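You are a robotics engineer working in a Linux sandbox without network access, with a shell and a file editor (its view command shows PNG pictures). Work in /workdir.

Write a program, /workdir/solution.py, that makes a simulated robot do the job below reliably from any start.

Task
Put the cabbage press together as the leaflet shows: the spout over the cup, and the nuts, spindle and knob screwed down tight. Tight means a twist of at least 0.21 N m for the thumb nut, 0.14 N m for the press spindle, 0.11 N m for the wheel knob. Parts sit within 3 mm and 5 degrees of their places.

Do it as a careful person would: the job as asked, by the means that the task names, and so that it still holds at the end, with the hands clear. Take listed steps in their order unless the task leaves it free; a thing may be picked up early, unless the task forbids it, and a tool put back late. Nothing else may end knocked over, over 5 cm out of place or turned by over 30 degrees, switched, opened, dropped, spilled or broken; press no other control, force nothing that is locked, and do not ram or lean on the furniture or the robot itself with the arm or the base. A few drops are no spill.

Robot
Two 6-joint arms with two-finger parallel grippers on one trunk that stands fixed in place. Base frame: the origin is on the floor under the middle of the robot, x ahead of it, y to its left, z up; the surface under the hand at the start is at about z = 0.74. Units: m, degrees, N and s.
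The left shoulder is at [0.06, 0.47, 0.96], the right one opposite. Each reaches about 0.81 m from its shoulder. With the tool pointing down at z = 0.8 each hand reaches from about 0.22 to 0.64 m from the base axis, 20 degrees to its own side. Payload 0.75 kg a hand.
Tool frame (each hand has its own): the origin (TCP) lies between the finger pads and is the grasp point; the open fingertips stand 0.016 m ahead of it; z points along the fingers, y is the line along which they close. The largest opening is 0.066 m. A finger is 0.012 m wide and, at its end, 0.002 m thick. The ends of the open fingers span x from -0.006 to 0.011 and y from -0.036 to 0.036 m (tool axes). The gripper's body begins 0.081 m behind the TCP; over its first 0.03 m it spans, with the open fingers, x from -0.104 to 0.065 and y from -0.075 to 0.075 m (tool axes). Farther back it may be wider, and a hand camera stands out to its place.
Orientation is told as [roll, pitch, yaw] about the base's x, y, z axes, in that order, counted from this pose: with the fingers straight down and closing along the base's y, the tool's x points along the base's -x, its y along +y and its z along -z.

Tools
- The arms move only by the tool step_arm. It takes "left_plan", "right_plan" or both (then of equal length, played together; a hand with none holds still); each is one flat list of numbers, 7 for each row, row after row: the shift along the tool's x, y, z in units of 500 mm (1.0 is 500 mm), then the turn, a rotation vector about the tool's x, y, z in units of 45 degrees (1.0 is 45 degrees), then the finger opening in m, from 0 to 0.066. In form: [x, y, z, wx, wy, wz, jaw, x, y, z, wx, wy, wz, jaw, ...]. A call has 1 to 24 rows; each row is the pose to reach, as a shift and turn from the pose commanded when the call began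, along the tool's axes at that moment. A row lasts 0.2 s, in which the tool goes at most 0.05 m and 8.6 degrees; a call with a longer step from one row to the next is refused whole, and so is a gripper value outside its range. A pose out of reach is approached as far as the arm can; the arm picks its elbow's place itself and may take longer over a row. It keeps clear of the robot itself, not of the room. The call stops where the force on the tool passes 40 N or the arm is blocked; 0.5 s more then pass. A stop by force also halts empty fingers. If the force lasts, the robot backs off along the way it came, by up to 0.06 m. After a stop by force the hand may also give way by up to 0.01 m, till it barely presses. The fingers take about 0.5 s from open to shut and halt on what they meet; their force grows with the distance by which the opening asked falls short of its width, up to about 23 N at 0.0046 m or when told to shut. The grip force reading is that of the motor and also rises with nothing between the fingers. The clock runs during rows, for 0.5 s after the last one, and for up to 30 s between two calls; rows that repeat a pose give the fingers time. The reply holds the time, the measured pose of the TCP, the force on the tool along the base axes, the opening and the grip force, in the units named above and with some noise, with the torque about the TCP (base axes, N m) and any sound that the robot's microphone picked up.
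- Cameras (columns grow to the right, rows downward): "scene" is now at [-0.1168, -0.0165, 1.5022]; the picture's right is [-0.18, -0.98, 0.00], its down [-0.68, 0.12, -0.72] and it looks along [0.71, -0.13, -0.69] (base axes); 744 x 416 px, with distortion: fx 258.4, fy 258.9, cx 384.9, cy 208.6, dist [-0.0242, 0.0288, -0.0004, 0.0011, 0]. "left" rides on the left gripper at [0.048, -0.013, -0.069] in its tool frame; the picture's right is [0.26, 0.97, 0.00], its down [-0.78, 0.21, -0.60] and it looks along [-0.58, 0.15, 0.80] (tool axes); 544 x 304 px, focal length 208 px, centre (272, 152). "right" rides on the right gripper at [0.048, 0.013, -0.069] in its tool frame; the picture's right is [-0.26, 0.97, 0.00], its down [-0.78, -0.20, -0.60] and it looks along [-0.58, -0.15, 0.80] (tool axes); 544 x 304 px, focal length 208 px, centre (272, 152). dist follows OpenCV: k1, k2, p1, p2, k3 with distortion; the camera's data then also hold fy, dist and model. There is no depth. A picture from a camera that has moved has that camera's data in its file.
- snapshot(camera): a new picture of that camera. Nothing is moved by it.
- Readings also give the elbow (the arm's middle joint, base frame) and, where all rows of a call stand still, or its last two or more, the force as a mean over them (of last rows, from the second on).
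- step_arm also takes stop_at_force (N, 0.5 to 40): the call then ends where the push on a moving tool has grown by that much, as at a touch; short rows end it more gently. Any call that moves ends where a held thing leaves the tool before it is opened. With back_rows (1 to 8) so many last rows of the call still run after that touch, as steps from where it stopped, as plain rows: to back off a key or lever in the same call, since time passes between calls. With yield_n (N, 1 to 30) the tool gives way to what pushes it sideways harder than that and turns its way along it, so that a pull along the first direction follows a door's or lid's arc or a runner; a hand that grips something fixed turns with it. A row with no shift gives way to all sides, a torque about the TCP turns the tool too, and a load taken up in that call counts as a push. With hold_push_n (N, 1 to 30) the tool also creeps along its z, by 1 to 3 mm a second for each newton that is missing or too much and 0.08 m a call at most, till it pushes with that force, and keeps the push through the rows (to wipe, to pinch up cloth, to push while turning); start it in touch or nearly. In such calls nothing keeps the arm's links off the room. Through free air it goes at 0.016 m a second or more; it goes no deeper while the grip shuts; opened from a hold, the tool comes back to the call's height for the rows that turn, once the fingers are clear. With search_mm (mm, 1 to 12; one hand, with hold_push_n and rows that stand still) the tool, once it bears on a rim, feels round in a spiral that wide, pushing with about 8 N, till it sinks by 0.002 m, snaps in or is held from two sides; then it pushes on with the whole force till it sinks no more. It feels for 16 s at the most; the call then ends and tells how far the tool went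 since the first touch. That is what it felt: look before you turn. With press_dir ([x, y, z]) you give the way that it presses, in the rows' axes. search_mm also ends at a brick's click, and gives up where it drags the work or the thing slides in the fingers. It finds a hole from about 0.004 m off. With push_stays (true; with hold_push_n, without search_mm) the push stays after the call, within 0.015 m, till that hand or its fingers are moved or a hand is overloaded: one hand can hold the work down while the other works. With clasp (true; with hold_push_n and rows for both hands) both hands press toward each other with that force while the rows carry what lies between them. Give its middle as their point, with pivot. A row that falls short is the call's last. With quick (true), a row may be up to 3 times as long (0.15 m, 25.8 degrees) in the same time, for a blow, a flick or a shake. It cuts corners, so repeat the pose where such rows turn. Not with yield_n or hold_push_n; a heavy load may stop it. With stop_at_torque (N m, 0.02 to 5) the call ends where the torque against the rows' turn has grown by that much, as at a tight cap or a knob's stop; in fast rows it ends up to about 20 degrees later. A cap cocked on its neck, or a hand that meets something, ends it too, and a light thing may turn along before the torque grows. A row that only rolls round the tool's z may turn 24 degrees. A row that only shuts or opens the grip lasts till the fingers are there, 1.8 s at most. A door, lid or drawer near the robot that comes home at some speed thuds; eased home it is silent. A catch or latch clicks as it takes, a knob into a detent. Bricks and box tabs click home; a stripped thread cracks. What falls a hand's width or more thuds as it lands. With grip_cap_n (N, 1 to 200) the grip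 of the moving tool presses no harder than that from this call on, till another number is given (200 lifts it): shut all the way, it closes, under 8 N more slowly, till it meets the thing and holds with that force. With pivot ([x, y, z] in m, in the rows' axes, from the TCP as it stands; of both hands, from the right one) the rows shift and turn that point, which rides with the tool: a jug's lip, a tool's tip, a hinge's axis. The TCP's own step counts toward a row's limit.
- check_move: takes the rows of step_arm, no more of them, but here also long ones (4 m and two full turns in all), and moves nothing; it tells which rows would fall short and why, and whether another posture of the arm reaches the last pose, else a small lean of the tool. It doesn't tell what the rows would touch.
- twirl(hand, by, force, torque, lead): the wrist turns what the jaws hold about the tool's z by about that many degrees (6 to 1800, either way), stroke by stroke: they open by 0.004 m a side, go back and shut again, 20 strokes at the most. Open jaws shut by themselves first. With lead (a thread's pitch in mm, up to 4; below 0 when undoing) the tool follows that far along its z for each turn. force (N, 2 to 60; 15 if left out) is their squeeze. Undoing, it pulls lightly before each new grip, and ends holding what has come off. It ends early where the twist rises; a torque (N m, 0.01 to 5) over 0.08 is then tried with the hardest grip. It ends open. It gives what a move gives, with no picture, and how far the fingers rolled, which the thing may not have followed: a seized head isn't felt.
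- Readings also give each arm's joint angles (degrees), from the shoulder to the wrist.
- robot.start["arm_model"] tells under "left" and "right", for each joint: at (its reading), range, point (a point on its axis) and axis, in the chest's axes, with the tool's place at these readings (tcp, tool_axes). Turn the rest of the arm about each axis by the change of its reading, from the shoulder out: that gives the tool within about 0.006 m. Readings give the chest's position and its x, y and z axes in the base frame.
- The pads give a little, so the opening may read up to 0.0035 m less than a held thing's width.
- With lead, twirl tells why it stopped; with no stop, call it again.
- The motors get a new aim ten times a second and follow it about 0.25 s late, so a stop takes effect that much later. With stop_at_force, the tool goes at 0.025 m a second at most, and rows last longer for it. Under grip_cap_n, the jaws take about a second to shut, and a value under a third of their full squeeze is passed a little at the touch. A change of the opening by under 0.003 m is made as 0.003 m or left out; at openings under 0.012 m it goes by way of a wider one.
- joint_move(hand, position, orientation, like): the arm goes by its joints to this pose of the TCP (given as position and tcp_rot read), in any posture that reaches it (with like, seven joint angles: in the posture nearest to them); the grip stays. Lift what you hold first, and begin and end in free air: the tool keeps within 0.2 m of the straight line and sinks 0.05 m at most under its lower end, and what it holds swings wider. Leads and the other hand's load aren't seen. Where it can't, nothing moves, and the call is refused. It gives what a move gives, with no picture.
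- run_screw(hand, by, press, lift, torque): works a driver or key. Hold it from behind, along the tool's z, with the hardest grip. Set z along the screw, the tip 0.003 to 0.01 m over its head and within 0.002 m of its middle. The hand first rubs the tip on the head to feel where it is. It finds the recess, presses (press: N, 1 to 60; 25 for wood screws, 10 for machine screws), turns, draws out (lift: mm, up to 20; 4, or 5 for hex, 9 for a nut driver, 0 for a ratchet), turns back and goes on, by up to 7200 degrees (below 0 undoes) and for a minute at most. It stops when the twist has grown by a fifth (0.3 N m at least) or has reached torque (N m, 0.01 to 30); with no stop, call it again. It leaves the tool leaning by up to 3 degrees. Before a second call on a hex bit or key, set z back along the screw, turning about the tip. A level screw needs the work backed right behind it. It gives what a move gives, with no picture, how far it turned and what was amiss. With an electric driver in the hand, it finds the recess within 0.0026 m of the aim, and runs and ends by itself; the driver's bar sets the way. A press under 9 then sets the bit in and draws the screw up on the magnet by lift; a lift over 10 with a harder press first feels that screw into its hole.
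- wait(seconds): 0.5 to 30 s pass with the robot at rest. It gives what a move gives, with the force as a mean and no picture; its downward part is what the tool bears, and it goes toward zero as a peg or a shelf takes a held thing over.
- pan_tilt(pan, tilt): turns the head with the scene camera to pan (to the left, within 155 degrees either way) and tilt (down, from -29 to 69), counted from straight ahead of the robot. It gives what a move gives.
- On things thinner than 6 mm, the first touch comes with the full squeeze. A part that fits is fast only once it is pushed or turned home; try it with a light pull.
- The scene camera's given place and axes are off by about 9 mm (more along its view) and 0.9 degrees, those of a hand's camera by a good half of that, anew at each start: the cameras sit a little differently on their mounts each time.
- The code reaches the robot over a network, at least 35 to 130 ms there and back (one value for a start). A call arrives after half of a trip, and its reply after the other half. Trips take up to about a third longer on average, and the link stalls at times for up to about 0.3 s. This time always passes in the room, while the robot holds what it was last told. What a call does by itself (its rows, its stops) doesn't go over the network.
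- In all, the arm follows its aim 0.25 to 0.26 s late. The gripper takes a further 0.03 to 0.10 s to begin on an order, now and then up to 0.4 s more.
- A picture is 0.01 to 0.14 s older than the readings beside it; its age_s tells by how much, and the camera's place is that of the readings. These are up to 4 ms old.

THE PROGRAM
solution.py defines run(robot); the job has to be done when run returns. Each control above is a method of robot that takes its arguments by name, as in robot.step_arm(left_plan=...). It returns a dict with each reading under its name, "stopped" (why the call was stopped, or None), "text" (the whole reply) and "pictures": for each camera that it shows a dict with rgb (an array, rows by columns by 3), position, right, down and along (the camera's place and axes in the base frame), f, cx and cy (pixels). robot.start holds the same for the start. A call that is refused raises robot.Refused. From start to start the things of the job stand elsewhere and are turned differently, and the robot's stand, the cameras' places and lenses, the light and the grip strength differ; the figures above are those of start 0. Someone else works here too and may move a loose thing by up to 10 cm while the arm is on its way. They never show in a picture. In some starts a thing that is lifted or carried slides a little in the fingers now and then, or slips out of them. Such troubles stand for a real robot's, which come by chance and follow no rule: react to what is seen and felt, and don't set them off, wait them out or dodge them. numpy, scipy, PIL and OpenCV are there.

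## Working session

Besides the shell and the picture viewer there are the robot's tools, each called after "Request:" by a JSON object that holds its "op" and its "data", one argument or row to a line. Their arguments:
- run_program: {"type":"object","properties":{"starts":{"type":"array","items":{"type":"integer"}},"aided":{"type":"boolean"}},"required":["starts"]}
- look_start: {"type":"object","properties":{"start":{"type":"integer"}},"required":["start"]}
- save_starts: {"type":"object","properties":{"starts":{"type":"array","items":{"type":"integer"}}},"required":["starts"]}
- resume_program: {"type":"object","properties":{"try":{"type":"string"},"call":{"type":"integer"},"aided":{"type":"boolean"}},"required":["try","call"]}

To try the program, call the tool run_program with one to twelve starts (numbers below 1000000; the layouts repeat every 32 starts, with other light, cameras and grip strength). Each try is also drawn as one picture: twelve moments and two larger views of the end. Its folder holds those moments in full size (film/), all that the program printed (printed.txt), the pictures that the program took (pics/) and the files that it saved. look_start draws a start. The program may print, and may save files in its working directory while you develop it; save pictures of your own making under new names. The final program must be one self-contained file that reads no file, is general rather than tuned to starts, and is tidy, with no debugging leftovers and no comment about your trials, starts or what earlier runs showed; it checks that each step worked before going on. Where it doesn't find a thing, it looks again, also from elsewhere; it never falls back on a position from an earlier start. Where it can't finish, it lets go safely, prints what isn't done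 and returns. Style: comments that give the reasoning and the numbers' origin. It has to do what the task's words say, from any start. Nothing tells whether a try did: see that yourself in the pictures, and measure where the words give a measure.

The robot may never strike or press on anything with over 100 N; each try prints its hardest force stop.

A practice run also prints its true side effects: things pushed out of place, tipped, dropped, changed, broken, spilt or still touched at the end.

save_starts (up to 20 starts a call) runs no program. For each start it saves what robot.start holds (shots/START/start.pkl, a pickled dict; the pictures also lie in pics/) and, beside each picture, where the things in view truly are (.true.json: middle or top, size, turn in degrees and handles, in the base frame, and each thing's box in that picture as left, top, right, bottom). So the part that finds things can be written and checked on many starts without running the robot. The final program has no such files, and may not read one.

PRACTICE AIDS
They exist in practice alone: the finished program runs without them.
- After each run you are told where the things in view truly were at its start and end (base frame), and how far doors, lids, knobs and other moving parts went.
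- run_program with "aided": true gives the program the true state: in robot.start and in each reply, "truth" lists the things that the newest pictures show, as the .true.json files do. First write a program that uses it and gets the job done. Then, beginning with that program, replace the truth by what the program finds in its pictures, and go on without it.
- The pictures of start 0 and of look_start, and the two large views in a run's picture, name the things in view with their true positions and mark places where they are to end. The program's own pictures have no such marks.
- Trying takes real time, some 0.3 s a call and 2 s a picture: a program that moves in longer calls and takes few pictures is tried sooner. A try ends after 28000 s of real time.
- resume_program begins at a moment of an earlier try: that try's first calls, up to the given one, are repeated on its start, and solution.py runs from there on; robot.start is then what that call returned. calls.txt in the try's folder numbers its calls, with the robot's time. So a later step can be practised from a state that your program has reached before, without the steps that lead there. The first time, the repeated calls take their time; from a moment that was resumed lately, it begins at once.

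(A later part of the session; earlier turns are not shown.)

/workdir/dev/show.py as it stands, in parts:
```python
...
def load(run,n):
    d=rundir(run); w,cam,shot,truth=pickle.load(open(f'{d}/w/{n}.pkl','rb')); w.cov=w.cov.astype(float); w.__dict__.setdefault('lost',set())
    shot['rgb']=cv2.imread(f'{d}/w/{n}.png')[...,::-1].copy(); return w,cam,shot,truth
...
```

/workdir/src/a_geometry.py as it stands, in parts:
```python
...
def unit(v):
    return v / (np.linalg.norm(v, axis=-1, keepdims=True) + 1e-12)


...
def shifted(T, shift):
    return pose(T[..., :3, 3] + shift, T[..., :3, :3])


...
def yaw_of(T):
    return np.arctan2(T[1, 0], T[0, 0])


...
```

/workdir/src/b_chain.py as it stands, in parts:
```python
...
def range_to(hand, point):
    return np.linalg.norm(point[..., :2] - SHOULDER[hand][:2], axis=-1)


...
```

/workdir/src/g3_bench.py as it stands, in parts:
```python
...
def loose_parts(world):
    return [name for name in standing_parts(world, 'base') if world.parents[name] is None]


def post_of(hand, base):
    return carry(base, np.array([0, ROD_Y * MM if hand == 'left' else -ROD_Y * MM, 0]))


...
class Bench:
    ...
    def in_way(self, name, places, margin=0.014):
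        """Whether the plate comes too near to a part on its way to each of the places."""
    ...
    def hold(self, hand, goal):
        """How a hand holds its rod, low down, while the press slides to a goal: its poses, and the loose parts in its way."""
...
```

```bash
cd /workdir; cat dev/prv.py; export OMP_NUM_THREADS=1 OPENBLAS_NUM_THREADS=1; python3 dev/prv.py 057 | cut -c1-400; grep -E "ROLL" runs/057_start173/log.txt | tail -4
```

```text
import sys,glob,re,collections; sys.path[:0]=['/workdir/dev','/workdir/src']
from rec import *
from g3_bench import *
from t2 import NAMES,merged
import lay
R=collections.defaultdict(lambda:([],[]))
for d in sum((sorted(glob.glob(f'/workdir/runs/{r}_start*')) for r in sys.argv[1:]),[]):
    s=int(d.split('start')[1]); tr=merged(lay.things(s%32)); best={}
    for l in open(d+'/log.txt'):
        if l.startswith('SURVEYED'): break
        if 'picture' in l: p=l.split()[0]
        m=re.search(r'prove ([a-z ]+): q=([\d.]+) d=([\d.]+) c=([\d.]+) n=(\d+) \[(.*)\] (-?\d+)',l)
        if m:
            k=kind_of(m[1]); x=np.array(m[6].split(),float); a=int(m[7])*DEG
            if k=='spindle' and x[2]>.745: pass
            pass
            e=min([size((x-t['centre'])[:2]) for t in tr if NAMES.get(t['name'])==k],default=0)
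            key=p,k,e<(.017 if k in('pan','spindle') else .012); best[key]=max(best.get(key,(0,)),(float(m[3]),float(m[4]),s))
    for (p,k,ok),v in best.items(): R[k][ok].append((*v,p))
for k,(f,t) in R.items(): print(k,'TRUE',' '.join(f'{a:.2f}/{b:.1f}'+(f'({s}{p})' if a<.65 or b<.15 else '') for a,b,s,p in sorted(t)),' FALSE',' '.join(f'{a:.2f}/{b:.1f}' for a,b,*_ in sorted(f)[::-1][:6]))
base TRUE 0.64/0.3(183#8) 0.72/0.3 0.73/0.3 0.77/0.5 0.78/0.5 0.78/0.5 0.79/0.4 0.90/0.4  FALSE 0.89/0.5 0.83/0.6 0.80/0.6 0.78/0.5 0.75/0.4
leaflet TRUE 0.76/0.7 0.77/0.7 0.79/0.7 0.80/0.8 0.82/0.7 0.82/0.7 0.82/0.7 0.82/0.8 0.82/0.8 0.84/0.7 0.85/0.8 0.86/0.7 0.86/0.8  FALSE 
board TRUE 0.23/0.3(176#44) 0.29/0.6(182#68) 0.63/0.7(182#70) 0.69/0.5 0.73/0.7 0.75/0.7 0.75/0.7 0.75/0.8 0.76/0.7 0.77/0.8 0.78/0.7 0.79/0.8 0.86/0.8  FALSE 0.77/0.8 0.64/0.7 0.43/0.4 0.39/0.3 0.37/0.6 0.36/0.3
sleeve TRUE 0.67/0.6 0.69/0.5 0.69/0.5 0.79/0.4 0.85/0.6 0.88/0.6 0.92/0.6 0.96/0.7 0.99/0.4 0.99/0.6 1.07/0.6 1.08/0.7 1.09/0.6 1.11/0.5 1.14/0.7 1.15/0.5  FALSE 1.39/0.7 1.06/0.5 0.77/0.5 0.66/0.9 0.34/0.9 0.34/0.5
spindle TRUE 0.54/0.5(181#54) 0.71/0.5 0.76/0.7 0.83/0.5 0.88/0.6 0.92/0.5 1.00/0.6 1.03/0.4 1.05/0.6 1.14/0.7  FALSE 0.83/0.4 0.82/0.1 0.76/0.7 0.73/0.6 0.72/0.6 0.72/0.5
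basket TRUE 0.65/0.5 0.67/0.4 0.77/0.6 0.78/0.6 0.78/0.7 0.79/0.6 0.79/0.6 0.79/0.6 0.79/0.6 0.79/0.7 0.80/0.6 0.82/0.7 0.83/0.7  FALSE 
cup TRUE 0.20/0.8(175#87) 0.27/0.8(175#171) 0.41/0.8(179#50) 0.49/0.9(173#49) 0.50/0.8(179#44) 0.52/0.8(175#58) 0.53/0.8(178#53) 0.56/0.6(175#173) 0.58/0.8(178#51) 0.66/0.8 0.66/0.9 0.66/0.9 0.68/0.8 0.70/0.5 0.70/0.9 0.78/0.9 0.85/0.8 0.86/0.9 0.87/0.8 0.90/0.6 0.90/0.9  FALSE 0.59/0.2 0.43/0.4 0.41/0.8 0.40/0.9 0.39/0.6 0.38/0.1
knob TRUE 0.81/0.4 0.84/0.9 0.85/0.8 0.85/0.9 0.86/0.9 0.88/0.7 0.88/0.8 0.89/0.9 0.89/0.9 0.93/0.8 0.93/0.8 0.95/0.9 0.97/0.9  FALSE 
pan TRUE 0.20/0.9(176#50) 0.20/1.0(182#51) 0.27/0.9(176#48) 0.42/0.8(175#48) 0.54/0.9(178#47) 0.55/0.9(178#79) 0.61/0.8(178#77) 0.61/0.8(175#50) 0.62/0.7(173#47) 0.63/0.6(172#48) 0.64/0.9(182#53) 0.65/0.9 0.66/0.9 0.67/0.9 0.69/0.9 0.72/1.0 0.73/0.9 0.77/0.7 0.77/0.9 0.86/0.9 0.89/0.9  FALSE 0.61/0.7 0.32/0.6 0.24/0.5 0.21/0.9 0.21/0.6 0.20/0.9
wheel TRUE 0.82/0.5 0.84/0.5 0.84/0.5 0.86/0.2 0.86/0.4 0.87/0.7 0.90/0.7 0.91/0.6 0.91/0.7 0.92/0.5 0.92/0.7 0.93/0.6 0.94/0.6  FALSE 0.23/0.3 0.20/0.3 0.20/0.3 0.20/0.3 0.19/0.3 0.19/0.3
beam TRUE 0.64/0.7(178#51) 0.69/0.7 0.69/0.8 0.72/0.6 0.75/0.7 0.76/0.7 0.77/0.8 0.78/0.8 0.79/0.8 0.80/0.6 0.80/0.7 0.81/0.7  FALSE 0.70/0.6 0.31/0.3 0.24/0.3 0.21/0.3 0.21/0.3 0.20/0.4
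plunger TRUE 0.65/0.5 0.67/0.6 0.70/0.5 0.75/0.5 0.76/0.5 0.76/0.5 0.76/0.5 0.76/0.6 0.79/0.5 0.80/0.6 0.85/0.5 0.89/0.5  FALSE 0.86/0.6
nut TRUE 0.48/0.2(180#62) 0.48/0.3(180#64) 0.49/0.3(180#68) 0.51/0.3(180#66) 0.55/0.3(180#74) 0.62/0.3(180#60) 0.74/0.3 0.75/0.8 0.77/0.9 0.79/0.6 0.80/0.7 0.80/0.9 0.81/0.7 0.82/0.6 0.82/0.6 0.86/0.2 0.87/0.5 0.87/0.8 0.88/0.8 0.89/0.6 0.91/0.6 0.92/0.4 0.93/0.8 0.94/0.7 0.94/0.8 0.95/0.6 0.95/0.9 0.96/0.8 0.96/0.8  FALSE 0.95/0.5 0.81/0.8 0.59/0.2 0.46/0.3 0.43/0.2 0.42/0.4
   ROLL 316 at 157 M 0.11 -0.02 
   ROLL 271 at 109 M -0.27 -0.4 stopped in row 13 (left hand): the torque grew by the amount
   ROLL 8 at 115 M 0.34 0.21 
   ROLL 3 at 118 M 0.17 0.04 
```

```bash
cd /workdir; cat src/a_geometry.py | sed -n 1,215p; cat dev/lay.py; sed -n 1,30p dev/t2.py; du -sh runs; df -h /workdir | tail -1
```

```text
from collections import namedtuple
from itertools import islice

import cv2
import numpy as np
from scipy.ndimage import map_coordinates
from scipy.spatial import cKDTree
from scipy.spatial.transform import Rotation

# ----------------------------------------------------------------------------
# Geometry. Lengths are in m, a pose is a 4 x 4 matrix in the robot's base frame.
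# ----------------------------------------------------------------------------

MM = 0.001
DEG = np.pi / 180
EX, EY, EZ = np.eye(3)
TABLE = 0.74                             # height of the work surface, from the task


def unit(v):
    return v / (np.linalg.norm(v, axis=-1, keepdims=True) + 1e-12)


def size(v):
    return float(np.linalg.norm(v))


def wrap(angle):
    return (angle + np.pi) % (2 * np.pi) - np.pi


def turn(vector):
    """The rotation matrix of a rotation vector."""
    return cv2.Rodrigues(np.asarray(vector, float))[0]


def turn_of(matrix):
    return Rotation.from_matrix(matrix[:3, :3]).as_rotvec()


def pose(place=(0, 0, 0), axes=np.eye(3)):
    T = np.zeros(np.broadcast_shapes(np.shape(place)[:-1], np.shape(axes)[:-2]) + (4, 4))
    T[..., :3, :3], T[..., :3, 3], T[..., 3, 3] = axes, place, 1
    return T


def inverse(T):
    return pose(-T[:3, :3].T @ T[:3, 3], T[:3, :3].T)


def carry(T, points):
    return np.asarray(points) @ T[:3, :3].T + T[:3, 3]


def nudged(T, step):
    """T shifted by step[:3] and turned by step[3:] about its own origin, in outer axes."""
    return pose(T[:3, 3] + step[:3], turn(step[3:]) @ T[:3, :3])


def shifted(T, shift):
    return pose(T[..., :3, 3] + shift, T[..., :3, :3])


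def step_between(A, B):
    """The step for which nudged(A, step) is B."""
    return np.r_[B[:3, 3] - A[:3, 3], turn_of(B[:3, :3] @ A[:3, :3].T)]


def passed_on(A, B):
    """The matrix that turns a nudge of pose A into that of pose B, which is fixed to it."""
    M = np.eye(6)
    M[:3, 3:] = np.cross(np.eye(3), B[:3, 3] - A[:3, 3]).T
    return M


def both(R):
    """The matrix that turns both halves of a nudge into other axes."""
    return np.kron(np.eye(2), R)


def doubt(shift, tilt):
    """The covariance of a nudge, from its deviations in mm and degrees."""
    return np.diag(np.r_[np.ones(3) * shift * MM, np.ones(3) * tilt * DEG] ** 2)


def standing(x, y, yaw=0.0, z=TABLE):
    return pose((x, y, z), turn(yaw * EZ))


def yaw_of(T):
    return np.arctan2(T[1, 0], T[0, 0])


def lean_of(T):
    return np.arccos(np.clip(T[2, 2], -1, 1))


def slab(start, way, low, high):
    """The stretch of each ray that lies between two parallel planes."""
    way = np.where(np.abs(way) < 1e-9, 1e-9, way)
    a, b = (low - start) / way, (high - start) / way
    return np.minimum(a, b), np.maximum(a, b)


class Round:
    """A cylinder, cone or tube about its z axis; the measures are given in mm.

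    edges names the outlines that show well in pictures: t top rim, b bottom rim,
    i and j top and bottom rim of the bore, s the two flanks.
    """

    def __init__(self, stuff, radius, z0, z1, edges='tbs', bore=0, top=None, at=(0, 0), axes=np.eye(3)):
        self.stuff, self.edges = stuff, edges
        self.r0, self.r1, self.bore = radius * MM, (top or radius) * MM, bore * MM
        self.z0, self.z1 = z0 * MM, z1 * MM
        self.frame = pose(np.r_[at, 0, 0][:3] * MM, axes)

    def outline(self, eye, spacing):
        """Points on the edges and flanks as seen from eye, each with its tangent."""
        rims = dict(t=(self.r1, self.z1), b=(self.r0, self.z0), i=(self.bore, self.z1), j=(self.bore, self.z0))
        for kind in self.edges:
            if kind in rims:
                r, z = rims[kind]
                a = np.linspace(0, 2 * np.pi, int(np.clip(2 * np.pi * r / spacing, 12, 90)), endpoint=False)
                yield np.c_[r * np.cos(a), r * np.sin(a), z + 0 * a], np.c_[-np.sin(a), np.cos(a), 0 * a]
                continue
            slope = (self.r1 - self.r0) / (self.z1 - self.z0)
            ratio = (self.r0 + slope * (eye[2] - self.z0)) / (size(eye[:2]) + 1e-9)
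            if abs(ratio) < 1:
                n = int(np.clip((self.z1 - self.z0) / spacing, 3, 40))
                z = self.z0 + (np.arange(n) + 0.5) / n * (self.z1 - self.z0)
                for a in np.arctan2(eye[1], eye[0]) + np.array([1, -1]) * np.arccos(ratio):
                    out = np.array([np.cos(a), np.sin(a), 0])
                    yield (np.outer(self.r0 + slope * (z - self.z0), out) + np.outer(z, EZ),
                           np.tile(unit(slope * out + EZ), (n, 1)))

    def cast(self, eye, rays):
        """How far each ray goes till it meets the solid, and the number of the face met."""
        def within(r, slope):
            r_eye, r_way = r + slope * (eye[2] - self.z0), slope * rays[:, 2]
            a = np.maximum(rays[:, 0] ** 2 + rays[:, 1] ** 2 - r_way ** 2, 1e-9)
            b = rays[:, :2] @ eye[:2] - r_eye * r_way
            d = b * b - a * (eye[:2] @ eye[:2] - r_eye ** 2)
            root = np.sqrt(np.abs(d))
            return np.where(d > 0, (-b - root) / a, np.inf), np.where(d > 0, (-b + root) / a, -np.inf)

        near, far = slab(eye[2], rays[:, 2], self.z0, self.z1)
        enter, leave = within(self.r0, (self.r1 - self.r0) / (self.z1 - self.z0))
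        face, near, far = (enter > near).astype(int), np.maximum(near, enter), np.minimum(far, leave)
        if self.bore:
            enter, leave = within(self.bore, 0)
            hollow = (near > enter) & (near < leave)
            face, near = np.where(hollow, 2, face), np.where(hollow, leave, near)
        return np.where((near < far) & (near > 0), near, np.inf), face

    def distance(self, points):
        r = np.hypot(points[..., 0], points[..., 1])
        across = np.maximum(r - max(self.r0, self.r1), self.bore - r if self.bore else -1)
        along = np.maximum(self.z0 - points[..., 2], points[..., 2] - self.z1)
        return np.hypot(np.maximum(across, 0), np.maximum(along, 0)) + np.minimum(np.maximum(across, along), 0)


class Block:
    """A box, given in mm; edges as for Round, with s for the upright ones."""

    def __init__(self, stuff, xs, ys, zs, edges='tbs', axes=np.eye(3)):
        self.stuff, self.edges, self.frame = stuff, edges, pose(axes=axes)
        self.low, self.high = np.array([xs, ys, zs]).T * MM

    def outline(self, eye, spacing):
        (x0, y0, z0), (x1, y1, z1) = self.low, self.high
        ring = [(x0, y0), (x1, y0), (x1, y1), (x0, y1)]
        for a, b in zip(ring, ring[1:] + ring[:1]):
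            lines = dict(t=((*a, z1), (*b, z1)), b=((*a, z0), (*b, z0)), s=((*a, z0), (*a, z1)))
            for p, q in (np.array(lines[kind]) for kind in self.edges):
                n = int(np.clip(size(q - p) / spacing, 2, 40))
                yield p + np.outer((np.arange(n) + 1) / (n + 1), q - p), np.tile(unit(q - p), (n, 1))

    def cast(self, eye, rays):
        near, far = slab(eye, rays, self.low, self.high)
        face, near, far = near.argmax(1), near.max(1), far.min(1)
        return np.where((near < far) & (near > 0), near, np.inf), face

    def distance(self, points):
        out = np.maximum(self.low - points, points - self.high)
        return np.linalg.norm(np.maximum(out, 0), axis=-1) + np.minimum(out.max(-1), 0)


class Wedge:
    """The solid between two level rectangles, each given as (x0, x1, y0, y1, z) in mm."""

    def __init__(self, stuff, foot, tip, edges=True):
        self.stuff, self.frame = stuff, np.eye(4)
        foot, tip = (np.array([(x0, y0, z), (x1, y0, z), (x1, y1, z), (x0, y1, z)]) * MM
                     for x0, x1, y0, y1, z in (foot, tip))
        self.lines = [*zip(foot, tip), *zip(tip, np.roll(tip, 1, 0))] if edges else []
        self.normals = np.vstack([unit(np.cross(np.roll(foot, -1, 0) - foot, tip - foot)), -EZ, EZ])
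        self.levels = (self.normals * np.vstack([foot, foot[0], tip[0]])).sum(1)
        self.corners = foot, tip

    def outline(self, eye, spacing):
        for p, q in self.lines:
            n = int(np.clip(size(q - p) / spacing, 1, 25))
            yield p + np.outer((np.arange(n) + 1) / (n + 1), q - p), np.tile(unit(q - p), (n, 1))

    def cast(self, eye, rays):
        closing = rays @ self.normals.T
        way = (self.levels - self.normals @ eye) / np.where(np.abs(closing) < 1e-9, 1e-9, closing)
        enter, far = np.where(closing < 0, way, -np.inf), np.where(closing >= 0, way, np.inf).min(1)
        near = enter.max(1)
        return np.where((near < far) & (near > 0), near, np.inf), enter.argmax(1)

    def distance(self, points):
        return (points @ self.normals.T - self.levels).max(-1)
from rec import S, note, note_call, note_picture, note_fit, note_aim, note_survey, checkpoint, truth_of  #dev
import json,numpy as np,cv2,sys
def things(s):
    th={}
    for c in ['scene','left','right']:
        try: d=json.load(open(f'/workdir/shots/{s}/pics/000_{c}.true.json'))
        except: continue
        for t in d['things']: th[(t['name'],tuple(t['centre']))]=t
    return list(th.values())
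if __name__=='__main__':
    S=330; W=int(1.0*S);H=int(0.62*S); M=np.full((H*7,W*5,3),255,np.uint8)
    col={'juice cup':(200,200,0),'juice pan':(120,120,120),'slatted press basket':(40,100,160),'press plunger':(80,160,220),'column sleeve':(0,0,0),'cross beam':(0,140,0),'hand wheel':(0,0,220),'thumb nut':(0,190,230),'press spindle':(255,0,255),'wheel knob':(0,0,0),'press base':(0,140,0),'peg board':(80,160,220),'press leaflet':(255,150,150)}
    for s in range(32):
        im=M[s//5*H:s//5*H+H,s%5*W:s%5*W+W]; P=lambda x,y:(int((0.6-y)*S),int((0.82-x)*S))
        for sy in(.47,-.47): cv2.circle(im,P(.06,sy),int(.6*S),(255,200,150),1)
        for t in things(s):
            n=t['name']; x,y,z=t['centre']; a=np.radians(t['yaw']); u=np.array([np.cos(a),np.sin(a)]); v=u[::-1]*[-1,1]; c=np.array([x,y]); w,d,h=t['size']
            if n in('cross beam','press base','peg board','press leaflet'): cv2.polylines(im,[np.array([P(*(c+i*u*w/2+j*v*d/2)) for i,j in((1,1),(1,-1),(-1,-1),(-1,1))])],True,col[n],1)
            else: cv2.circle(im,P(x,y),int(w/2*S),col.get(n,(220,220,220)),-1 if w<.05 else 2)
        cv2.putText(im,str(s),(3,14),0,.5,(0,0,0)); cv2.rectangle(im,(0,0),(W-1,H-1),(0,0,0),1)
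    cv2.imwrite('/workdir/v/a.png',M)
import sys; sys.path[:0]=['/workdir/dev','/workdir/src']
from f_sight import *
from proto import balance,drawe,mont,up
import geo,pickle,time
NAMES={'press base':'base','juice cup':'cup','juice pan':'pan','slatted press basket':'basket','press plunger':'plunger','column sleeve':'sleeve','cross beam':'beam','hand wheel':'wheel','thumb nut':'nut','wheel knob':'knob','peg board':'board','press spindle':'spindle'}
def tpose(t):
    n=t['name']; x,y,z=t['centre']; a=t['yaw']*DEG
    if n=='press base': return standing(x,y,a+np.pi/2)@pose((0.026,0,0))
    if n=='juice pan': return standing(x,y,a)@pose((0,0.0095,0))@pose(axes=turn(-np.pi/2*EZ))
    return standing(x,y,a,t['foot_top_z'][0])
def fill(w,truths,sd=3):
    for t in truths:
        n=NAMES.get(t['name'])
        if n in(None,'spindle'): continue
        if n in('nut','sleeve'): n+=' 2' if n+' 1' in w.poses else ' 1'
        w.add(n,tpose(t),doubt(np.array([sd,sd,.2]),np.array([.1,.1,sd/2])))
if __name__=='__main__':
  run=sys.argv[1]; L=pickle.load(open(f'runs/{run}/log.pkl','rb')); st=pickle.load(open(f"shots/{int(run.split('start')[1])%32}/start.pkl",'rb'))
  w=World(st); fill(w,geo.truths(run)); t0=time.time()
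  for k,(what,r,c) in enumerate(L):
    if 'left_position' in r: w.update(r)
    if what[0]=='snap' and what[1]!='scene' and what[2]!='leaflet':
        p=r['pictures'][what[1]]; pic=Picture(p,balance(p)); o=''
        for n in ['base']+[n for n in w.parts() if n!='base']:
            f=Fit(w,what[1]+' camera',pic,n).run()
            if f.count:
                o+=f' {n[:4]} {f.quality:.2f}/{f.surprise:.0f}'
                if f.quality>0.35: f.absorb()
        if k%8==0 or k<12: print(k,what[1],o)
  print(time.time()-t0)
3.5G	runs
/dev/vda        252G  5.1G   77G   7% /
```

```bash
cd /workdir; sed -n 1372,1440p runs/057_start180/log.txt | grep -v "fit " | cut -c1-210
```

```text
   AT sleeve right [ -0.8  -1.4 142.5] lean [1.1 1. ]
        TRUTH column sleeve [0.611, -0.092, 0.812] yaw -91.0 tilt 0 [0.752, 0.873] 
        TRUTH column sleeve [0.356, -0.033, 0.957] yaw -66.0 tilt 2 [0.896, 1.017] 
      #325 t=576.7  R n=5 p=[363.5 -30.  956. ] F=[1.6, 1.6, 2.5] w=17.8/32.6   
      #326 t=578.3  R n=5 p=[363.1 -29.7 920.7] F=[-0.8, -0.9, 5.1] w=17.8/32.9   
      #327 t=580.2  R n=5 p=[363.1 -29.8 892.3] F=[-4.5, -5.1, 11.0] w=17.8/33.0   
      #328 t=581.8  R n=5 p=[365.4 -26.8 878.6] F=[-8.8, -13.0, 23.3] w=17.6/32.8   
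      #329 t=583.0  R n=3 p=[367.2 -25.3 877.4] F=[-9.2, -14.1, 8.9] w=15.3/33.2   
   DOWN sleeve right [ 6.2  6.2 28.6] wanted 25.8
      #330 t=588.4  R n=24 p=[367.4 -25.9 879.4] F=[-4.0, -6.5, 4.9] w=15.3/33.4   
   DOWN sleeve right [ 5.4  4.2 30.7] wanted 25.8
      #331 t=593.7  R n=24 p=[367.9 -25.8 880.6] F=[-1.1, -1.7, 7.3] w=15.3/32.9   
   DOWN sleeve right [ 5.   3.4 31.9] wanted 25.8
      #332 t=599.1  R n=24 p=[368.7 -24.5 881.1] F=[-5.0, -8.8, 5.6] w=14.7/33.3   
      #333 picture right
      #334 picture left
   AT sleeve right [ 0.8  0.8 34. ] lean [-0.2 -0.4]
        TRUTH column sleeve [0.611, -0.092, 0.812] yaw -91.0 tilt 0 [0.752, 0.873] 
        TRUTH column sleeve [0.355, -0.033, 0.848] yaw -56.0 tilt 0 [0.788, 0.908] 
      #335 t=601.7  R n=4 p=[375.2 -16.6 876.4] F=[-7.9, -12.3, 19.0] w=10.9/32.3   
      #336 t=603.0  R n=3 p=[376.6 -15.1 876.1] F=[-11.6, -17.4, 10.1] w=10.5/33.1   
   DOWN sleeve right [10.9 12.8 28.2] wanted 24.6
      #337 t=608.4  R n=24 p=[376.4 -16.8 879.2] F=[1.1, 2.7, 6.1] w=10.1/32.6   
   DOWN sleeve right [ 8.9  9.1 31.5] wanted 24.6
      #338 t=613.8  R n=24 p=[375.8 -17.3 881.4] F=[-6.9, -9.6, 3.4] w=10.1/32.8   
   DOWN sleeve right [ 6.6  7.1 34.2] wanted 24.6
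      #339 t=619.2  R n=24 p=[376.4 -17.4 880.9] F=[-0.2, -1.6, 3.1] w=9.9/33.0   
      #340 picture right
      #341 picture left
   AT sleeve right [-0.6  0.3 34.8] lean [ 0.3 -0.4]
        TRUTH column sleeve [0.611, -0.092, 0.812] yaw -91.0 tilt 0 [0.752, 0.873] 
        TRUTH column sleeve [0.355, -0.034, 0.848] yaw -58.0 tilt 1 [0.788, 0.909] 
      #342 t=622.4  R n=4 p=[380.5 -13.1 862.6] F=[-3.8, -5.8, 11.9] w=8.2/33.0   
      #343 t=624.3  R n=3 p=[385.4 -10.5 859. ] F=[2.5, 4.7, 0.3] w=0.0/25.6  STOP stopped in row 3 (right hand): the held thing left the tool; the commanded pose is now the measured one stopped in row 3 (right
TROUBLE lowering the sleeve right: stopped in row 3 (right hand): the held thing left the tool; the commanded pose is now the measured one
        TRUTH juice cup [0.278, 0.054, 0.767] yaw 55.0 tilt 0 [0.754, 0.78] 
        TRUTH juice pan [0.346, 0.05, 0.795] yaw -82.0 tilt 0 [0.78, 0.81] 
```

```bash
cd /workdir; sed -n 7128,7160p runs/057_start178/log.txt | grep -v "fit " | cut -c1-250; echo; sed -n 3722,3748p runs/057_start178/log.txt | grep -v "fit " | cut -c1-250; echo; sed -n 3160,3177p runs/057_start172/log.txt | grep -v "fit " | cut -c1-250
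```

```text
   settle left [ -0.6 -25.1 -29.5] 0.7 [-0.  -0.2 -0.7 -0.   0.3] [1.1 1.2 0.9 1.6 1.4]
      #1396 t=3111.4  L n=4 p=[408.4 152.9 822.4] F=[-6.4, 4.0, 5.2] w=35.9/0.0   
   settle left [-2.8  1.9 -1.1] 0.5 [-0.1 -0.3 -0.4  0.1  0.1] [1.2 1.1 0.7 1.4 1.6]
      #1397 t=3112.2  L n=1 p=[408.2 153.2 822.9] F=[7.2, -3.2, -6.4] w=35.9/0.0   
   settle left [-2.6  1.6 -1.6] 0.5 [-0.1 -0.3 -0.2  0.1  0.3] [1.2 1.1 0.9 1.6 1.4]
   settle right [  8.7  27.3 -28.3] 0.3 [-0.2  0.  -0.4 -0.3  0.3] [1.  1.  1.  0.9 0.9]
      #1398 t=3113.5  R n=4 p=[402.6 -17.8 822.4] F=[-4.6, -5.4, 5.2] w=35.7/0.1   
   settle right [-0.4 -0.2 -0.5] 0.4 [-0.1  0.  -0.3 -0.1  0.1] [1.1 1.  0.9 1.1 1. ]
      #1399 t=3119.1  L n=1 p=[406.6 152.7 823.7] F=[6.1, -3.2, -4.4] w=19.3/27.2 R n=1 p=[403.  -17.5 822.1] F=[-5.7, -8.3, 7.2] w=18.3/26.8   
      #1400 t=3121.3  L n=8 p=[416.5 159.3 823.6] F=[-20.2, -1.3, -0.2] w=18.9/27.0 R n=8 p=[424.1  -5.7 821.4] F=[-14.9, -10.3, -2.7] w=16.8/27.5   
   SLID 1 7 [[8.9, 5.6], [-1.9, 0.4]]
      #1401 t=3122.7  L n=4 p=[436.5 169.  823.6] F=[-23.9, -3.7, -0.3] w=18.9/27.6 R n=4 p=[449.4   3.9 821.5] F=[-13.2, -10.0, -4.3] w=16.6/27.2   
   SLID 2 7 [[7.8, 8.2], [-8.0, 3.2]]
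      #1402 t=3124.0  L n=4 p=[455.6 177.4 823.3] F=[-24.8, -6.7, -0.3] w=18.9/27.3 R n=4 p=[471.7  12.9 821.7] F=[-11.9, -10.0, -6.1] w=16.6/26.8   
   SLID 3 7 [[7.5, 12.1], [-11.1, 6.4]]
      #1403 t=3125.4  L n=4 p=[474.9 188.5 823.8] F=[-28.8, -7.4, 1.9] w=18.9/27.1 R n=4 p=[493.1  23.8 821.9] F=[-11.7, -11.6, -6.0] w=16.6/26.7   
   SLID 4 7 [[7.0, 13.3], [-13.2, 7.7]]
      #1404 t=3126.5  L n=4 p=[486.1 195.5 823.8] F=[8.4, -0.5, -0.8] w=18.3/26.7 R n=4 p=[503.8  30.7 822.6] F=[15.8, 17.0, -7.4] w=16.4/26.8  STOP stopped in row 3 (left hand): the arm was blocked (hand on something outside); the commanded pose is 
   SLID 5 7 [[14.7, 18.6], [-4.6, 13.1]]
      #1405 t=3127.5  L n=1 p=[485.8 195.5 823.9] F=[12.0, -2.3, -11.4] w=18.3/27.2 R n=1 p=[503.4  30.8 822.9] F=[11.8, 14.3, -14.0] w=16.4/27.2   
      #1406 t=3129.3  L n=1 p=[485.3 195.9 823.5] F=[-1.4, 0.3, 0.3] w=36.3/0.1 R n=1 p=[503.   31.7 829.9] F=[6.6, 6.5, -5.5] w=36.3/0.1   
      #1407 t=3130.7  L n=4 p=[477.7 217.7 864.5] F=[9.2, -3.5, -5.2] w=36.3/0.0   
      #1408 t=3132.1  R n=4 p=[494.9   4.6 873.9] F=[8.9, 9.0, -4.1] w=36.3/0.1   
TROUBLE sliding the press: stopped in row 3 (left hand): the arm was blocked (hand on something outside); the commanded pose is now the measured one
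        TRUTH juice cup [0.325, 0.071, 0.767] yaw -74.0 tilt 0 [0.754, 0.78] 
        TRUTH juice pan [0.394, 0.07, 0.795] yaw -96.0 tilt 0 [0.78, 0.81] 

travel right [0.382 0.032 0.86 ] spare 3.5 rows 16
      #638 t=1658.7  R n=22 p=[384.3  31.  860.8] F=[-4.3, -9.5, 2.7] w=35.7/0.0   
      #639 picture right
   settle left [  6.8 -26.2 -28.7] 0.4 [ 0.   0.  -0.5  0.4  0.2] [1.1 1.2 1.4 0.9 1.2]
      #640 t=1660.3  L n=4 p=[409.6 215.4 822.8] F=[-6.6, 3.1, 3.8] w=36.1/0.1   
   settle left [-0.3  0.7 -1.1] 0.0 [ 0.   0.1 -0.4  0.2  0.2] [1.  1.3 1.3 1.1 1.2]
   settle right [ 22.1  12.3 -29.9] 0.5 [ 0.1  0.1 -0.4  0.2  0.3] [0.9 1.  1.  1.4 0.6]
      #641 t=1661.7  R n=4 p=[407.1  45.3 831.6] F=[-4.2, -9.1, 1.7] w=35.7/0.0   
   settle right [-0.2 -1.2 -0. ] 0.4 [ 0.  -0.  -0.2  0.3  0. ] [1.  1.  0.8 1.2 0.7]
      #642 t=1662.7  L n=1 p=[408.9 214.1 822.2] F=[-8.5, 3.3, 3.0] w=7.8/26.5 R n=1 p=[408.8  45.1 831.7] F=[-4.0, -4.4, 6.5] w=7.8/26.7   
      #643 t=1664.9  L n=8 p=[409.9 188.4 823.2] F=[-1.8, 8.6, -2.8] w=4.4/27.1 R n=8 p=[401.6  27.1 832.1] F=[4.6, 20.4, 0.7] w=7.8/27.0   
   SLID 1 5 [[-1.4, 1.7], [7.0, -5.9]]
      #644 t=1666.4  L n=4 p=[408.2 164.3 822.5] F=[-6.4, 14.6, -0.5] w=3.8/26.9 R n=4 p=[400.2   5.3 832.1] F=[-1.6, 19.7, 0.4] w=7.8/26.6   
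   SLID 2 5 [[-0.2, 1.9], [8.2, -8.0]]
      #645 t=1667.8  L n=4 p=[407.9 138.  822.2] F=[-7.1, 14.9, 2.0] w=2.9/27.0 R n=4 p=[401.6 -17.9 832.1] F=[-1.2, 21.6, -0.7] w=7.8/27.0   
   SLID 3 5 [[-0.3, 4.2], [6.5, -8.8]]
      #646 t=1668.8  L n=2 p=[407.7 138.3 822.2] F=[-4.2, 1.2, 0.7] w=2.9/27.1 R n=2 p=[401.9 -17.3 832.1] F=[3.3, 5.6, -0.3] w=7.8/27.4   
      #647 t=1669.7  L n=1 p=[408.8 139.4 822.2] F=[-3.6, 1.9, -0.2] w=35.9/0.1 R n=1 p=[401.4 -17.3 831.6] F=[2.9, 4.6, -3.6] w=35.7/0.0   
      #648 t=1671.1  L n=4 p=[404.9 167.1 850.4] F=[7.4, -3.7, -6.3] w=35.9/0.1   
      #649 t=1672.5  R n=4 p=[374.6 -28.9 858.9] F=[4.6, 8.2, -6.0] w=35.7/0.0   
TROUBLE sliding the press: a hand has lost its rod
        TRUTH juice cup [0.329, 0.132, 0.767] yaw -73.0 tilt 0 [0.754, 0.78] 

   settle left [  0.4 -28.4 -29. ] 0.3 [-0.  -0.1 -0.2 -0.1  0.1] [1.3 1.1 0.6 0.9 0.7]
      #840 t=1413.5  L n=4 p=[402.3 126.9 822.4] F=[-4.5, 3.8, 4.5] w=36.1/0.0   
   settle left [ 0.7  1.1 -1.1] 0.3 [ 0.1 -0.  -0.2 -0.2  0. ] [1.2 1.2 0.6 1.1 0.8]
   settle right [ -1.6  32.7 -22.9] 0.3 [-0.1 -0.4 -0.   0.2  0.2] [1.1 0.9 1.2 1.6 0.8]
      #841 t=1414.8  R n=4 p=[405.8 -46.4 811.1] F=[-6.8, -5.0, 4.0] w=35.6/0.0   
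   settle right [-0.8  1.5  0.3] 0.3 [ 0.  -0.4 -0.2 -0.2  0.1] [1.2 0.9 1.3 1.3 1. ]
      #842 t=1416.0  L n=1 p=[403.3 126.3 822.9] F=[1.6, 1.9, 4.5] w=18.7/33.0 R n=1 p=[405.1 -45.7 810.8] F=[-8.1, -9.0, 5.6] w=17.8/32.5   
      #843 t=1417.7  L n=9 p=[404.3 126.6 822.9] F=[3.7, -0.5, 2.5] w=18.7/32.5 R n=9 p=[406.6 -43.6 810.2] F=[6.8, 4.6, -0.8] w=17.8/33.1  STOP stopped in row 6 (right hand): the force on the tool passed its limit at 40 N (the readings are from afte
   SLID 1 6 [[20.3, 11.3], [19.9, 9.6]]
      #844 t=1418.5  L n=1 p=[404.2 126.6 823.1] F=[3.1, 1.3, -2.8] w=18.7/32.8 R n=1 p=[406.4 -43.6 810.2] F=[8.8, 5.6, -10.9] w=17.8/33.1   
      #845 t=1420.3  L n=1 p=[406.5 125.8 825.1] F=[0.5, 0.1, -6.7] w=35.6/0.1 R n=1 p=[406.4 -43.6 810.3] F=[-1.3, -1.8, 0.0] w=35.9/0.0   
      #846 t=1421.7  L n=4 p=[410.  152.8 863.3] F=[6.5, -4.5, -5.0] w=35.6/0.1   
      #847 t=1423.1  R n=4 p=[411.5 -73.5 848.7] F=[7.1, 4.7, -6.8] w=35.9/0.0   
TROUBLE sliding the press: stopped in row 6 (right hand): the force on the tool passed its limit at 40 N (the readings are from after the stop); the commanded pose is now the measured one
        TRUTH juice cup [0.328, 0.039, 0.767] yaw 132.0 tilt 0 [0.754, 0.78] 
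```

```bash
cd /workdir; sed -n 1440,1462p runs/057_start180/log.txt | grep -E "TRUTH.*sleeve"; sed -n 1462,1560p runs/057_start180/log.txt | grep -E "TRUTH.*sleeve|LEADS|prove|ACTION|====" | cut -c1-220 | head -20; sed -n 7159,7192p runs/057_start178/log.txt | cut -c1-150; grep -n "ACTION slide" runs/057_start178/log.txt; ls runs/057_start178/ck1[34]*; tail -12 runs/057_start178/printed.txt
```

```text
        TRUTH column sleeve [0.611, -0.092, 0.812] yaw -91.0 tilt 0 [0.752, 0.873] 
        TRUTH column sleeve [0.355, -0.034, 0.848] yaw -58.0 tilt 1 [0.788, 0.909] 
LEADS [] {'sleeve right'} []
        prove sleeve right: q=0.24 d=0.24 c=0.40 n=62 [ 0.616 -0.141  0.811] -91
LEADS [] {'sleeve right'} []
        prove sleeve right: q=0.41 d=0.41 c=0.39 n=58 [ 0.599 -0.146  0.811] -91
LEADS [] {'sleeve right'} []
LEADS [] {'sleeve right'} []
LEADS [] {'sleeve right'} []
        TRUTH juice cup [0.325, 0.071, 0.767] yaw -74.0 tilt 0 [0.754, 0.78] 
        TRUTH juice pan [0.394, 0.07, 0.795] yaw -96.0 tilt 0 [0.78, 0.81] 
        TRUTH slatted press basket [0.405, 0.07, 0.821] yaw 62.0 tilt 0 [0.79, 0.852] 
        TRUTH press plunger [0.406, 0.071, 0.827] yaw -68.0 tilt 0 [0.795, 0.86] 
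        TRUTH column sleeve [0.406, 0.154, 0.814] yaw 158.0 tilt 0 [0.754, 0.875] 
        TRUTH column sleeve [0.403, -0.016, 0.814] yaw -120.0 tilt 0 [0.754, 0.875] 
        TRUTH cross beam [0.404, 0.07, 0.883] yaw -91.0 tilt 0 [0.875, 0.891] 
        TRUTH hand wheel [0.404, 0.07, 0.924] yaw -136.0 tilt 0 [0.917, 0.931] 
        TRUTH thumb nut [0.403, -0.016, 0.898] yaw 121.0 tilt 0 [0.891, 0.906] 
        TRUTH thumb nut [0.405, 0.154, 0.898] yaw -87.0 tilt 0 [0.891, 0.906] 
        TRUTH press spindle [0.404, 0.07, 0.902] yaw -17.0 tilt 0 [0.861, 0.943] 
        TRUTH wheel knob [0.404, 0.07, 0.942] yaw -2.0 tilt 0 [0.931, 0.954] 
        TRUTH press base [0.378, 0.07, 0.823] yaw -91.0 tilt 0 [0.74, 0.907] 
        TRUTH peg board [0.6, -0.069, 0.758] yaw -102.0 tilt 0 [0.74, 0.776] 
        TRUTH press leaflet [0.828, 0.177, 0.873] yaw -90.0 tilt 0 [0.74, 1.005] 
==== [] None after call 1408 t=3132.1 cpu=900
      #1409 t=3132.9  L n=1 p=[477.7 216.4 870.8] F=[7.3, -0.8, -7.0] w=36.3/0.4   
      #1410 t=3134.5  L n=5 p=[467.  234.9 936.8] F=[5.8, -1.8, -3.9] w=36.3/0.0   
      #1411 t=3135.3  R n=1 p=[493.4   3.8 881. ] F=[3.1, 2.7, -5.3] w=36.3/0.1   
      #1412 t=3136.8  R n=5 p=[483.5 -19.9 952. ] F=[8.7, 6.8, -3.6] w=36.3/0.1   
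      #1413 t=3137.6 joint_move L n=0 p=[466.8 235.5 937.1] F=[1.0, -1.0, -4.7] w=36.3/0.1 {'position': [0.468, 0.233, 0.951], 'like': [14.1, 14.3, 0.
travel left [0.29 0.4  1.06] spare 6.1 rows 15
      #1414 t=3143.0  L n=24 p=[ 289.3  400.5 1063.8] F=[7.5, -0.5, 4.2] w=36.3/0.0   
      #1415 t=3143.8 joint_move R n=0 p=[484.  -22.1 952.1] F=[-0.8, -1.4, -1.8] w=36.3/0.1 {'position': [0.483, -0.014, 0.969], 'like': [42.2, 29.2, 
travel right [ 0.29 -0.4   1.06] spare 20.0 rows 14
      #1416 t=3148.3  R n=20 p=[ 290.2 -400.2 1062.2] F=[4.8, 2.3, 3.0] w=36.3/0.0   
      #1417 picture scene
        fit base: ok  q=0.76 n=69 sur=1 step=[-0.3 -3.5  0.   0.   0.  -1.1]
        fit board: ok  q=0.85 n=59 sur=0 step=[ 0.  0. -0. -0.  0.  0.]
==== [] None after call 1417 t=3148.3 cpu=900
TROUBLE no way was found to slide the press back
        TRUTH juice cup [0.414, 0.105, 0.767] yaw -68.0 tilt 0 [0.754, 0.78] 
        TRUTH juice pan [0.483, 0.112, 0.795] yaw -90.0 tilt 0 [0.78, 0.81] 
        TRUTH slatted press basket [0.493, 0.112, 0.821] yaw 68.0 tilt 0 [0.79, 0.852] 
3570:ACTION slide base [0.407 0.13  0.74 ] t 1546.1
3712:ACTION slide base [0.407 0.01  0.74 ] t 1644.5
7100:ACTION slide base [0.537 0.154 0.74 ] t 3094.0
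runs/057_start178/ck1306.pkl
runs/057_start178/ck1328.pkl
runs/057_start178/ck1389.pkl
runs/057_start178/ck1408.pkl
runs/057_start178/ck1417.pkl
runs/057_start178/ck1422.pkl
runs/057_start178/ck1427.pkl
runs/057_start178/ck1432.pkl
Trouble: the plunger is not where it was.
Trouble: not found: the spindle.
Trouble: sliding the press: a hand has lost its rod.
Trouble: the grip on the spindle is 0 mm wide.
Trouble: the spindle is not where it was.
Trouble: the spindle is not where it was.
Trouble: sliding the press: stopped in row 3 (left hand): the arm was blocked (hand on something outside); the commanded pose is now the measured one.
Trouble: no way was found to slide the press back.
Trouble: no way was found to slide the press back.
Trouble: no way was found to slide the press back.
Trouble: no way was found to slide the press back.
Not done: the press is not back in its place.
```

```bash
cd /workdir; export OMP_NUM_THREADS=1 OPENBLAS_NUM_THREADS=1; cat > /tmp/a.py <<'E'
import sys; sys.path[:0]=['/workdir/dev','/workdir/src']
from rec import *
from n_job import *
job,_=pickle.load(open('/workdir/runs/057_start178/ck1417.pkl','rb'))
w,b=job.world,job.bench
print(w.at('base')[:3,3],yaw_of(w.at('base'))/DEG,b.home[:3,3],yaw_of(b.home)/DEG,w.lost,w.at('board')[:3,3],w.at('leaflet')[:3,3] if 'leaflet' in w.poses else None)
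away=unit(w.at('base')[:3,3]-b.home[:3,3])
for short in (.01,.02,.03,.04):
    g=shifted(b.home,short*away)
    for h in HANDS:
        p,near=b.hold(h,g); print(short,h,p is not None,near,range_to(h,post_of(h,g)))
    print([n for n in loose_parts(w) if b.in_way(n,g[None,:3,3])[0]])
E
python3 /tmp/a.py; grep -n "TRUTH column sleeve" runs/057_start180/log.txt | sed -n 14,30p | cut -c1-120; python3 dev/show.py 057_start178 1417 1422 -r
```

```text
[0.494 0.11  0.74 ] 5.186104848004551 [0.546 0.16  0.74 ] -0.1254896900897566 set() [ 0.6   -0.071  0.74 ] [0.739 0.178 0.74 ]
0.01 left True [] 0.5320926802555342
0.01 right True [] 0.719809540916199
['board']
0.02 left True [] 0.5286292319095833
0.02 right True [] 0.7098479557205206
['board']
0.03 left True [] 0.5253333306299628
0.03 right True [] 0.6998874654406028
['board']
0.04 left True [] 0.5222081488313634
0.04 right True [] 0.6899281174983344
['board']
1444:        TRUTH column sleeve [0.355, -0.034, 0.848] yaw -58.0 tilt 1 [0.788, 0.909] 
1751:        TRUTH column sleeve [0.611, -0.092, 0.812] yaw -91.0 tilt 0 [0.752, 0.873] 
1752:        TRUTH column sleeve [0.355, -0.035, 0.814] yaw -113.0 tilt 0 [0.754, 0.875] 
1765:        TRUTH column sleeve [0.611, -0.092, 0.812] yaw -91.0 tilt 0 [0.752, 0.873] 
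1766:        TRUTH column sleeve [0.355, -0.035, 0.814] yaw -113.0 tilt 0 [0.754, 0.875] 
1779:        TRUTH column sleeve [0.611, -0.092, 0.812] yaw -91.0 tilt 0 [0.752, 0.873] 
1780:        TRUTH column sleeve [0.355, -0.035, 0.814] yaw -113.0 tilt 0 [0.754, 0.875] 
2205:        TRUTH column sleeve [0.611, -0.092, 0.812] yaw -91.0 tilt 0 [0.752, 0.873] 
2206:        TRUTH column sleeve [0.355, -0.035, 0.814] yaw -113.0 tilt 0 [0.754, 0.875] 
2688:        TRUTH column sleeve [0.611, -0.092, 0.812] yaw -91.0 tilt 0 [0.752, 0.873] 
2689:        TRUTH column sleeve [0.355, -0.035, 0.814] yaw -113.0 tilt 0 [0.754, 0.875] 
2986:        TRUTH column sleeve [0.611, -0.092, 0.812] yaw -91.0 tilt 0 [0.752, 0.873] 
2987:        TRUTH column sleeve [0.355, -0.035, 0.814] yaw -113.0 tilt 0 [0.754, 0.875] 
3326:        TRUTH column sleeve [0.611, -0.092, 0.812] yaw -91.0 tilt 0 [0.752, 0.873] 
3327:        TRUTH column sleeve [0.486, 0.019, 0.814] yaw -123.0 tilt 0 [0.754, 0.875] 
```

View /workdir/v/a.png

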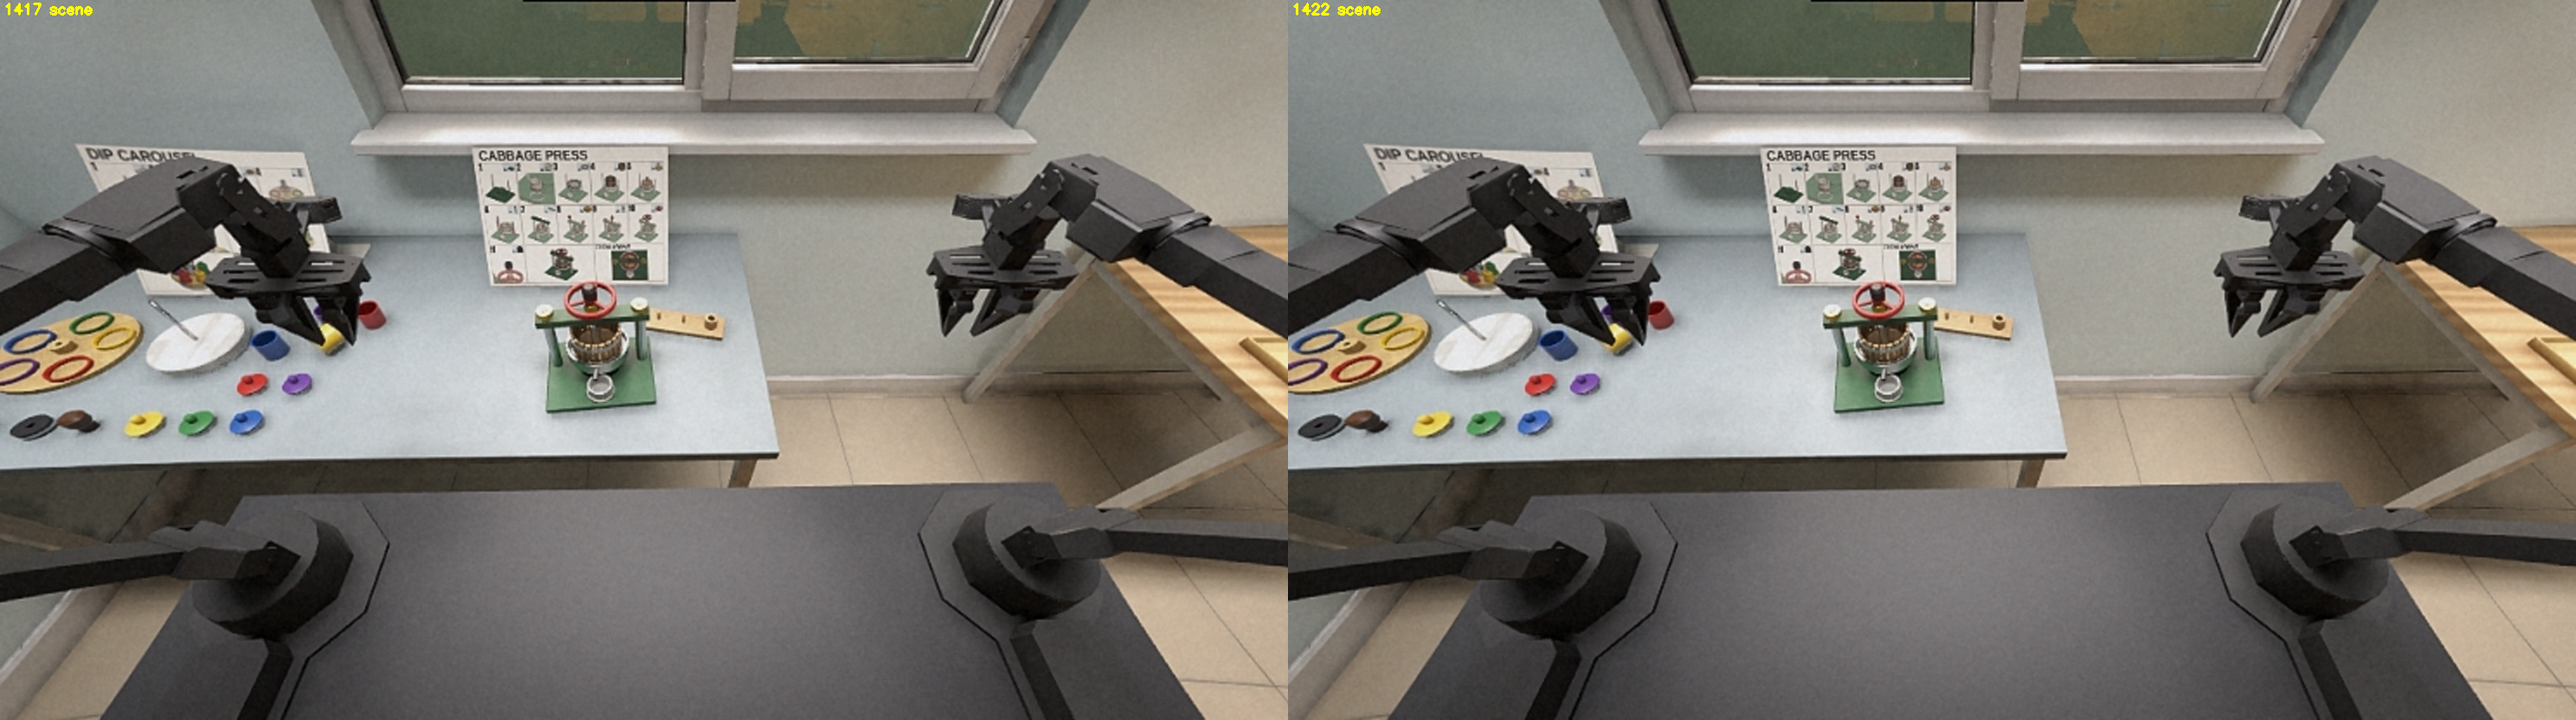

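```bash
cd /workdir; sed -n 843,1250p runs/057_start179/log.txt | grep -E "picture|prove|REFUT|ACTION|TRUTH column|fit sleeve right" | awk '/picture/{printf "\n%s %s", $1,$3; next} {printf " | %s", $0}' | sed 's/  */ /g' | cut -c1-260 | head -50
```

```text
 | TRUTH column sleeve [0.614, -0.051, 0.812] yaw -76.0 tilt 0 [0.752, 0.873] | TRUTH column sleeve [0.627, -0.104, 0.857] yaw -85.0 tilt 1 [0.796, 0.917] 
#262 scene
#264 right | prove sleeve right: q=0.15 d=0.15 c=0.44 n=61 [ 0.624 -0.117 0.812] -76
#267 right | prove sleeve right: q=0.21 d=0.21 c=0.52 n=83 [ 0.624 -0.104 0.812] -75
#269 right
#271 right
#274 left
#276 left
#278 left
#280 right
#282 right
#284 left
#286 left
#288 left | prove sleeve right: q=0.39 d=0.39 c=0.40 n=38 [0.626 0.52 0.75 ] 63 | prove sleeve right: q=0.04 d=0.04 c=1.00 n=33 [0.643 0.485 0.75 ] -28 | prove sleeve right: q=0.38 d=0.38 c=0.34 n=37 [0.634 0.523 0.75 ] 72 | prove sleeve right: q=0.00 d=0.00 c
#290 left | prove sleeve right: q=0.29 d=0.29 c=0.62 n=60 [0.657 0.533 0.75 ] 75
#292 left
#294 left
#296 left
#298 left | prove sleeve right: q=0.28 d=0.28 c=0.16 n=22 [ 0.626 -0.104 0.812] -75 | prove sleeve right: q=1.08 d=1.08 c=0.72 n=25 [ 0.528 -0.291 0.8 ] 0 | prove sleeve right: q=1.15 d=1.15 c=0.58 n=28 [ 0.524 -0.314 0.801] 0
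#301 right | fit sleeve right: NO q=0.08 n=58 sur=1 step=[ 1. 0.1 -0. -0. 0. -0. ] | REFUTED sleeve right | prove sleeve right: q=0.92 d=0.92 c=0.57 n=23 [ 0.308 -0.184 0.75 ] 142
#304 right | fit sleeve right: NO q=0.20 n=91 sur=1 step=[-0.5 -0.1 -0. 0.1 0. -1. ] | fit sleeve right: ok q=0.82 n=93 sur=12 step=[-15.1 5.3 -0.1 5.2 0.2 2.3] | ACTION put sleeve right ('right', np.float64(2.4), array([ 0.403, -0.038, 0.754]), 'tilt', 50) t 
#306 right | fit sleeve right: ok q=0.89 n=98 sur=17 step=[ 3. 8.9 -3.4 -5.3 -3.3 -2.8]
#308 right | fit sleeve right: ok q=0.91 n=82 sur=1 step=[ 0.6 0. -0.1 -0.2 0. -0. ]
```

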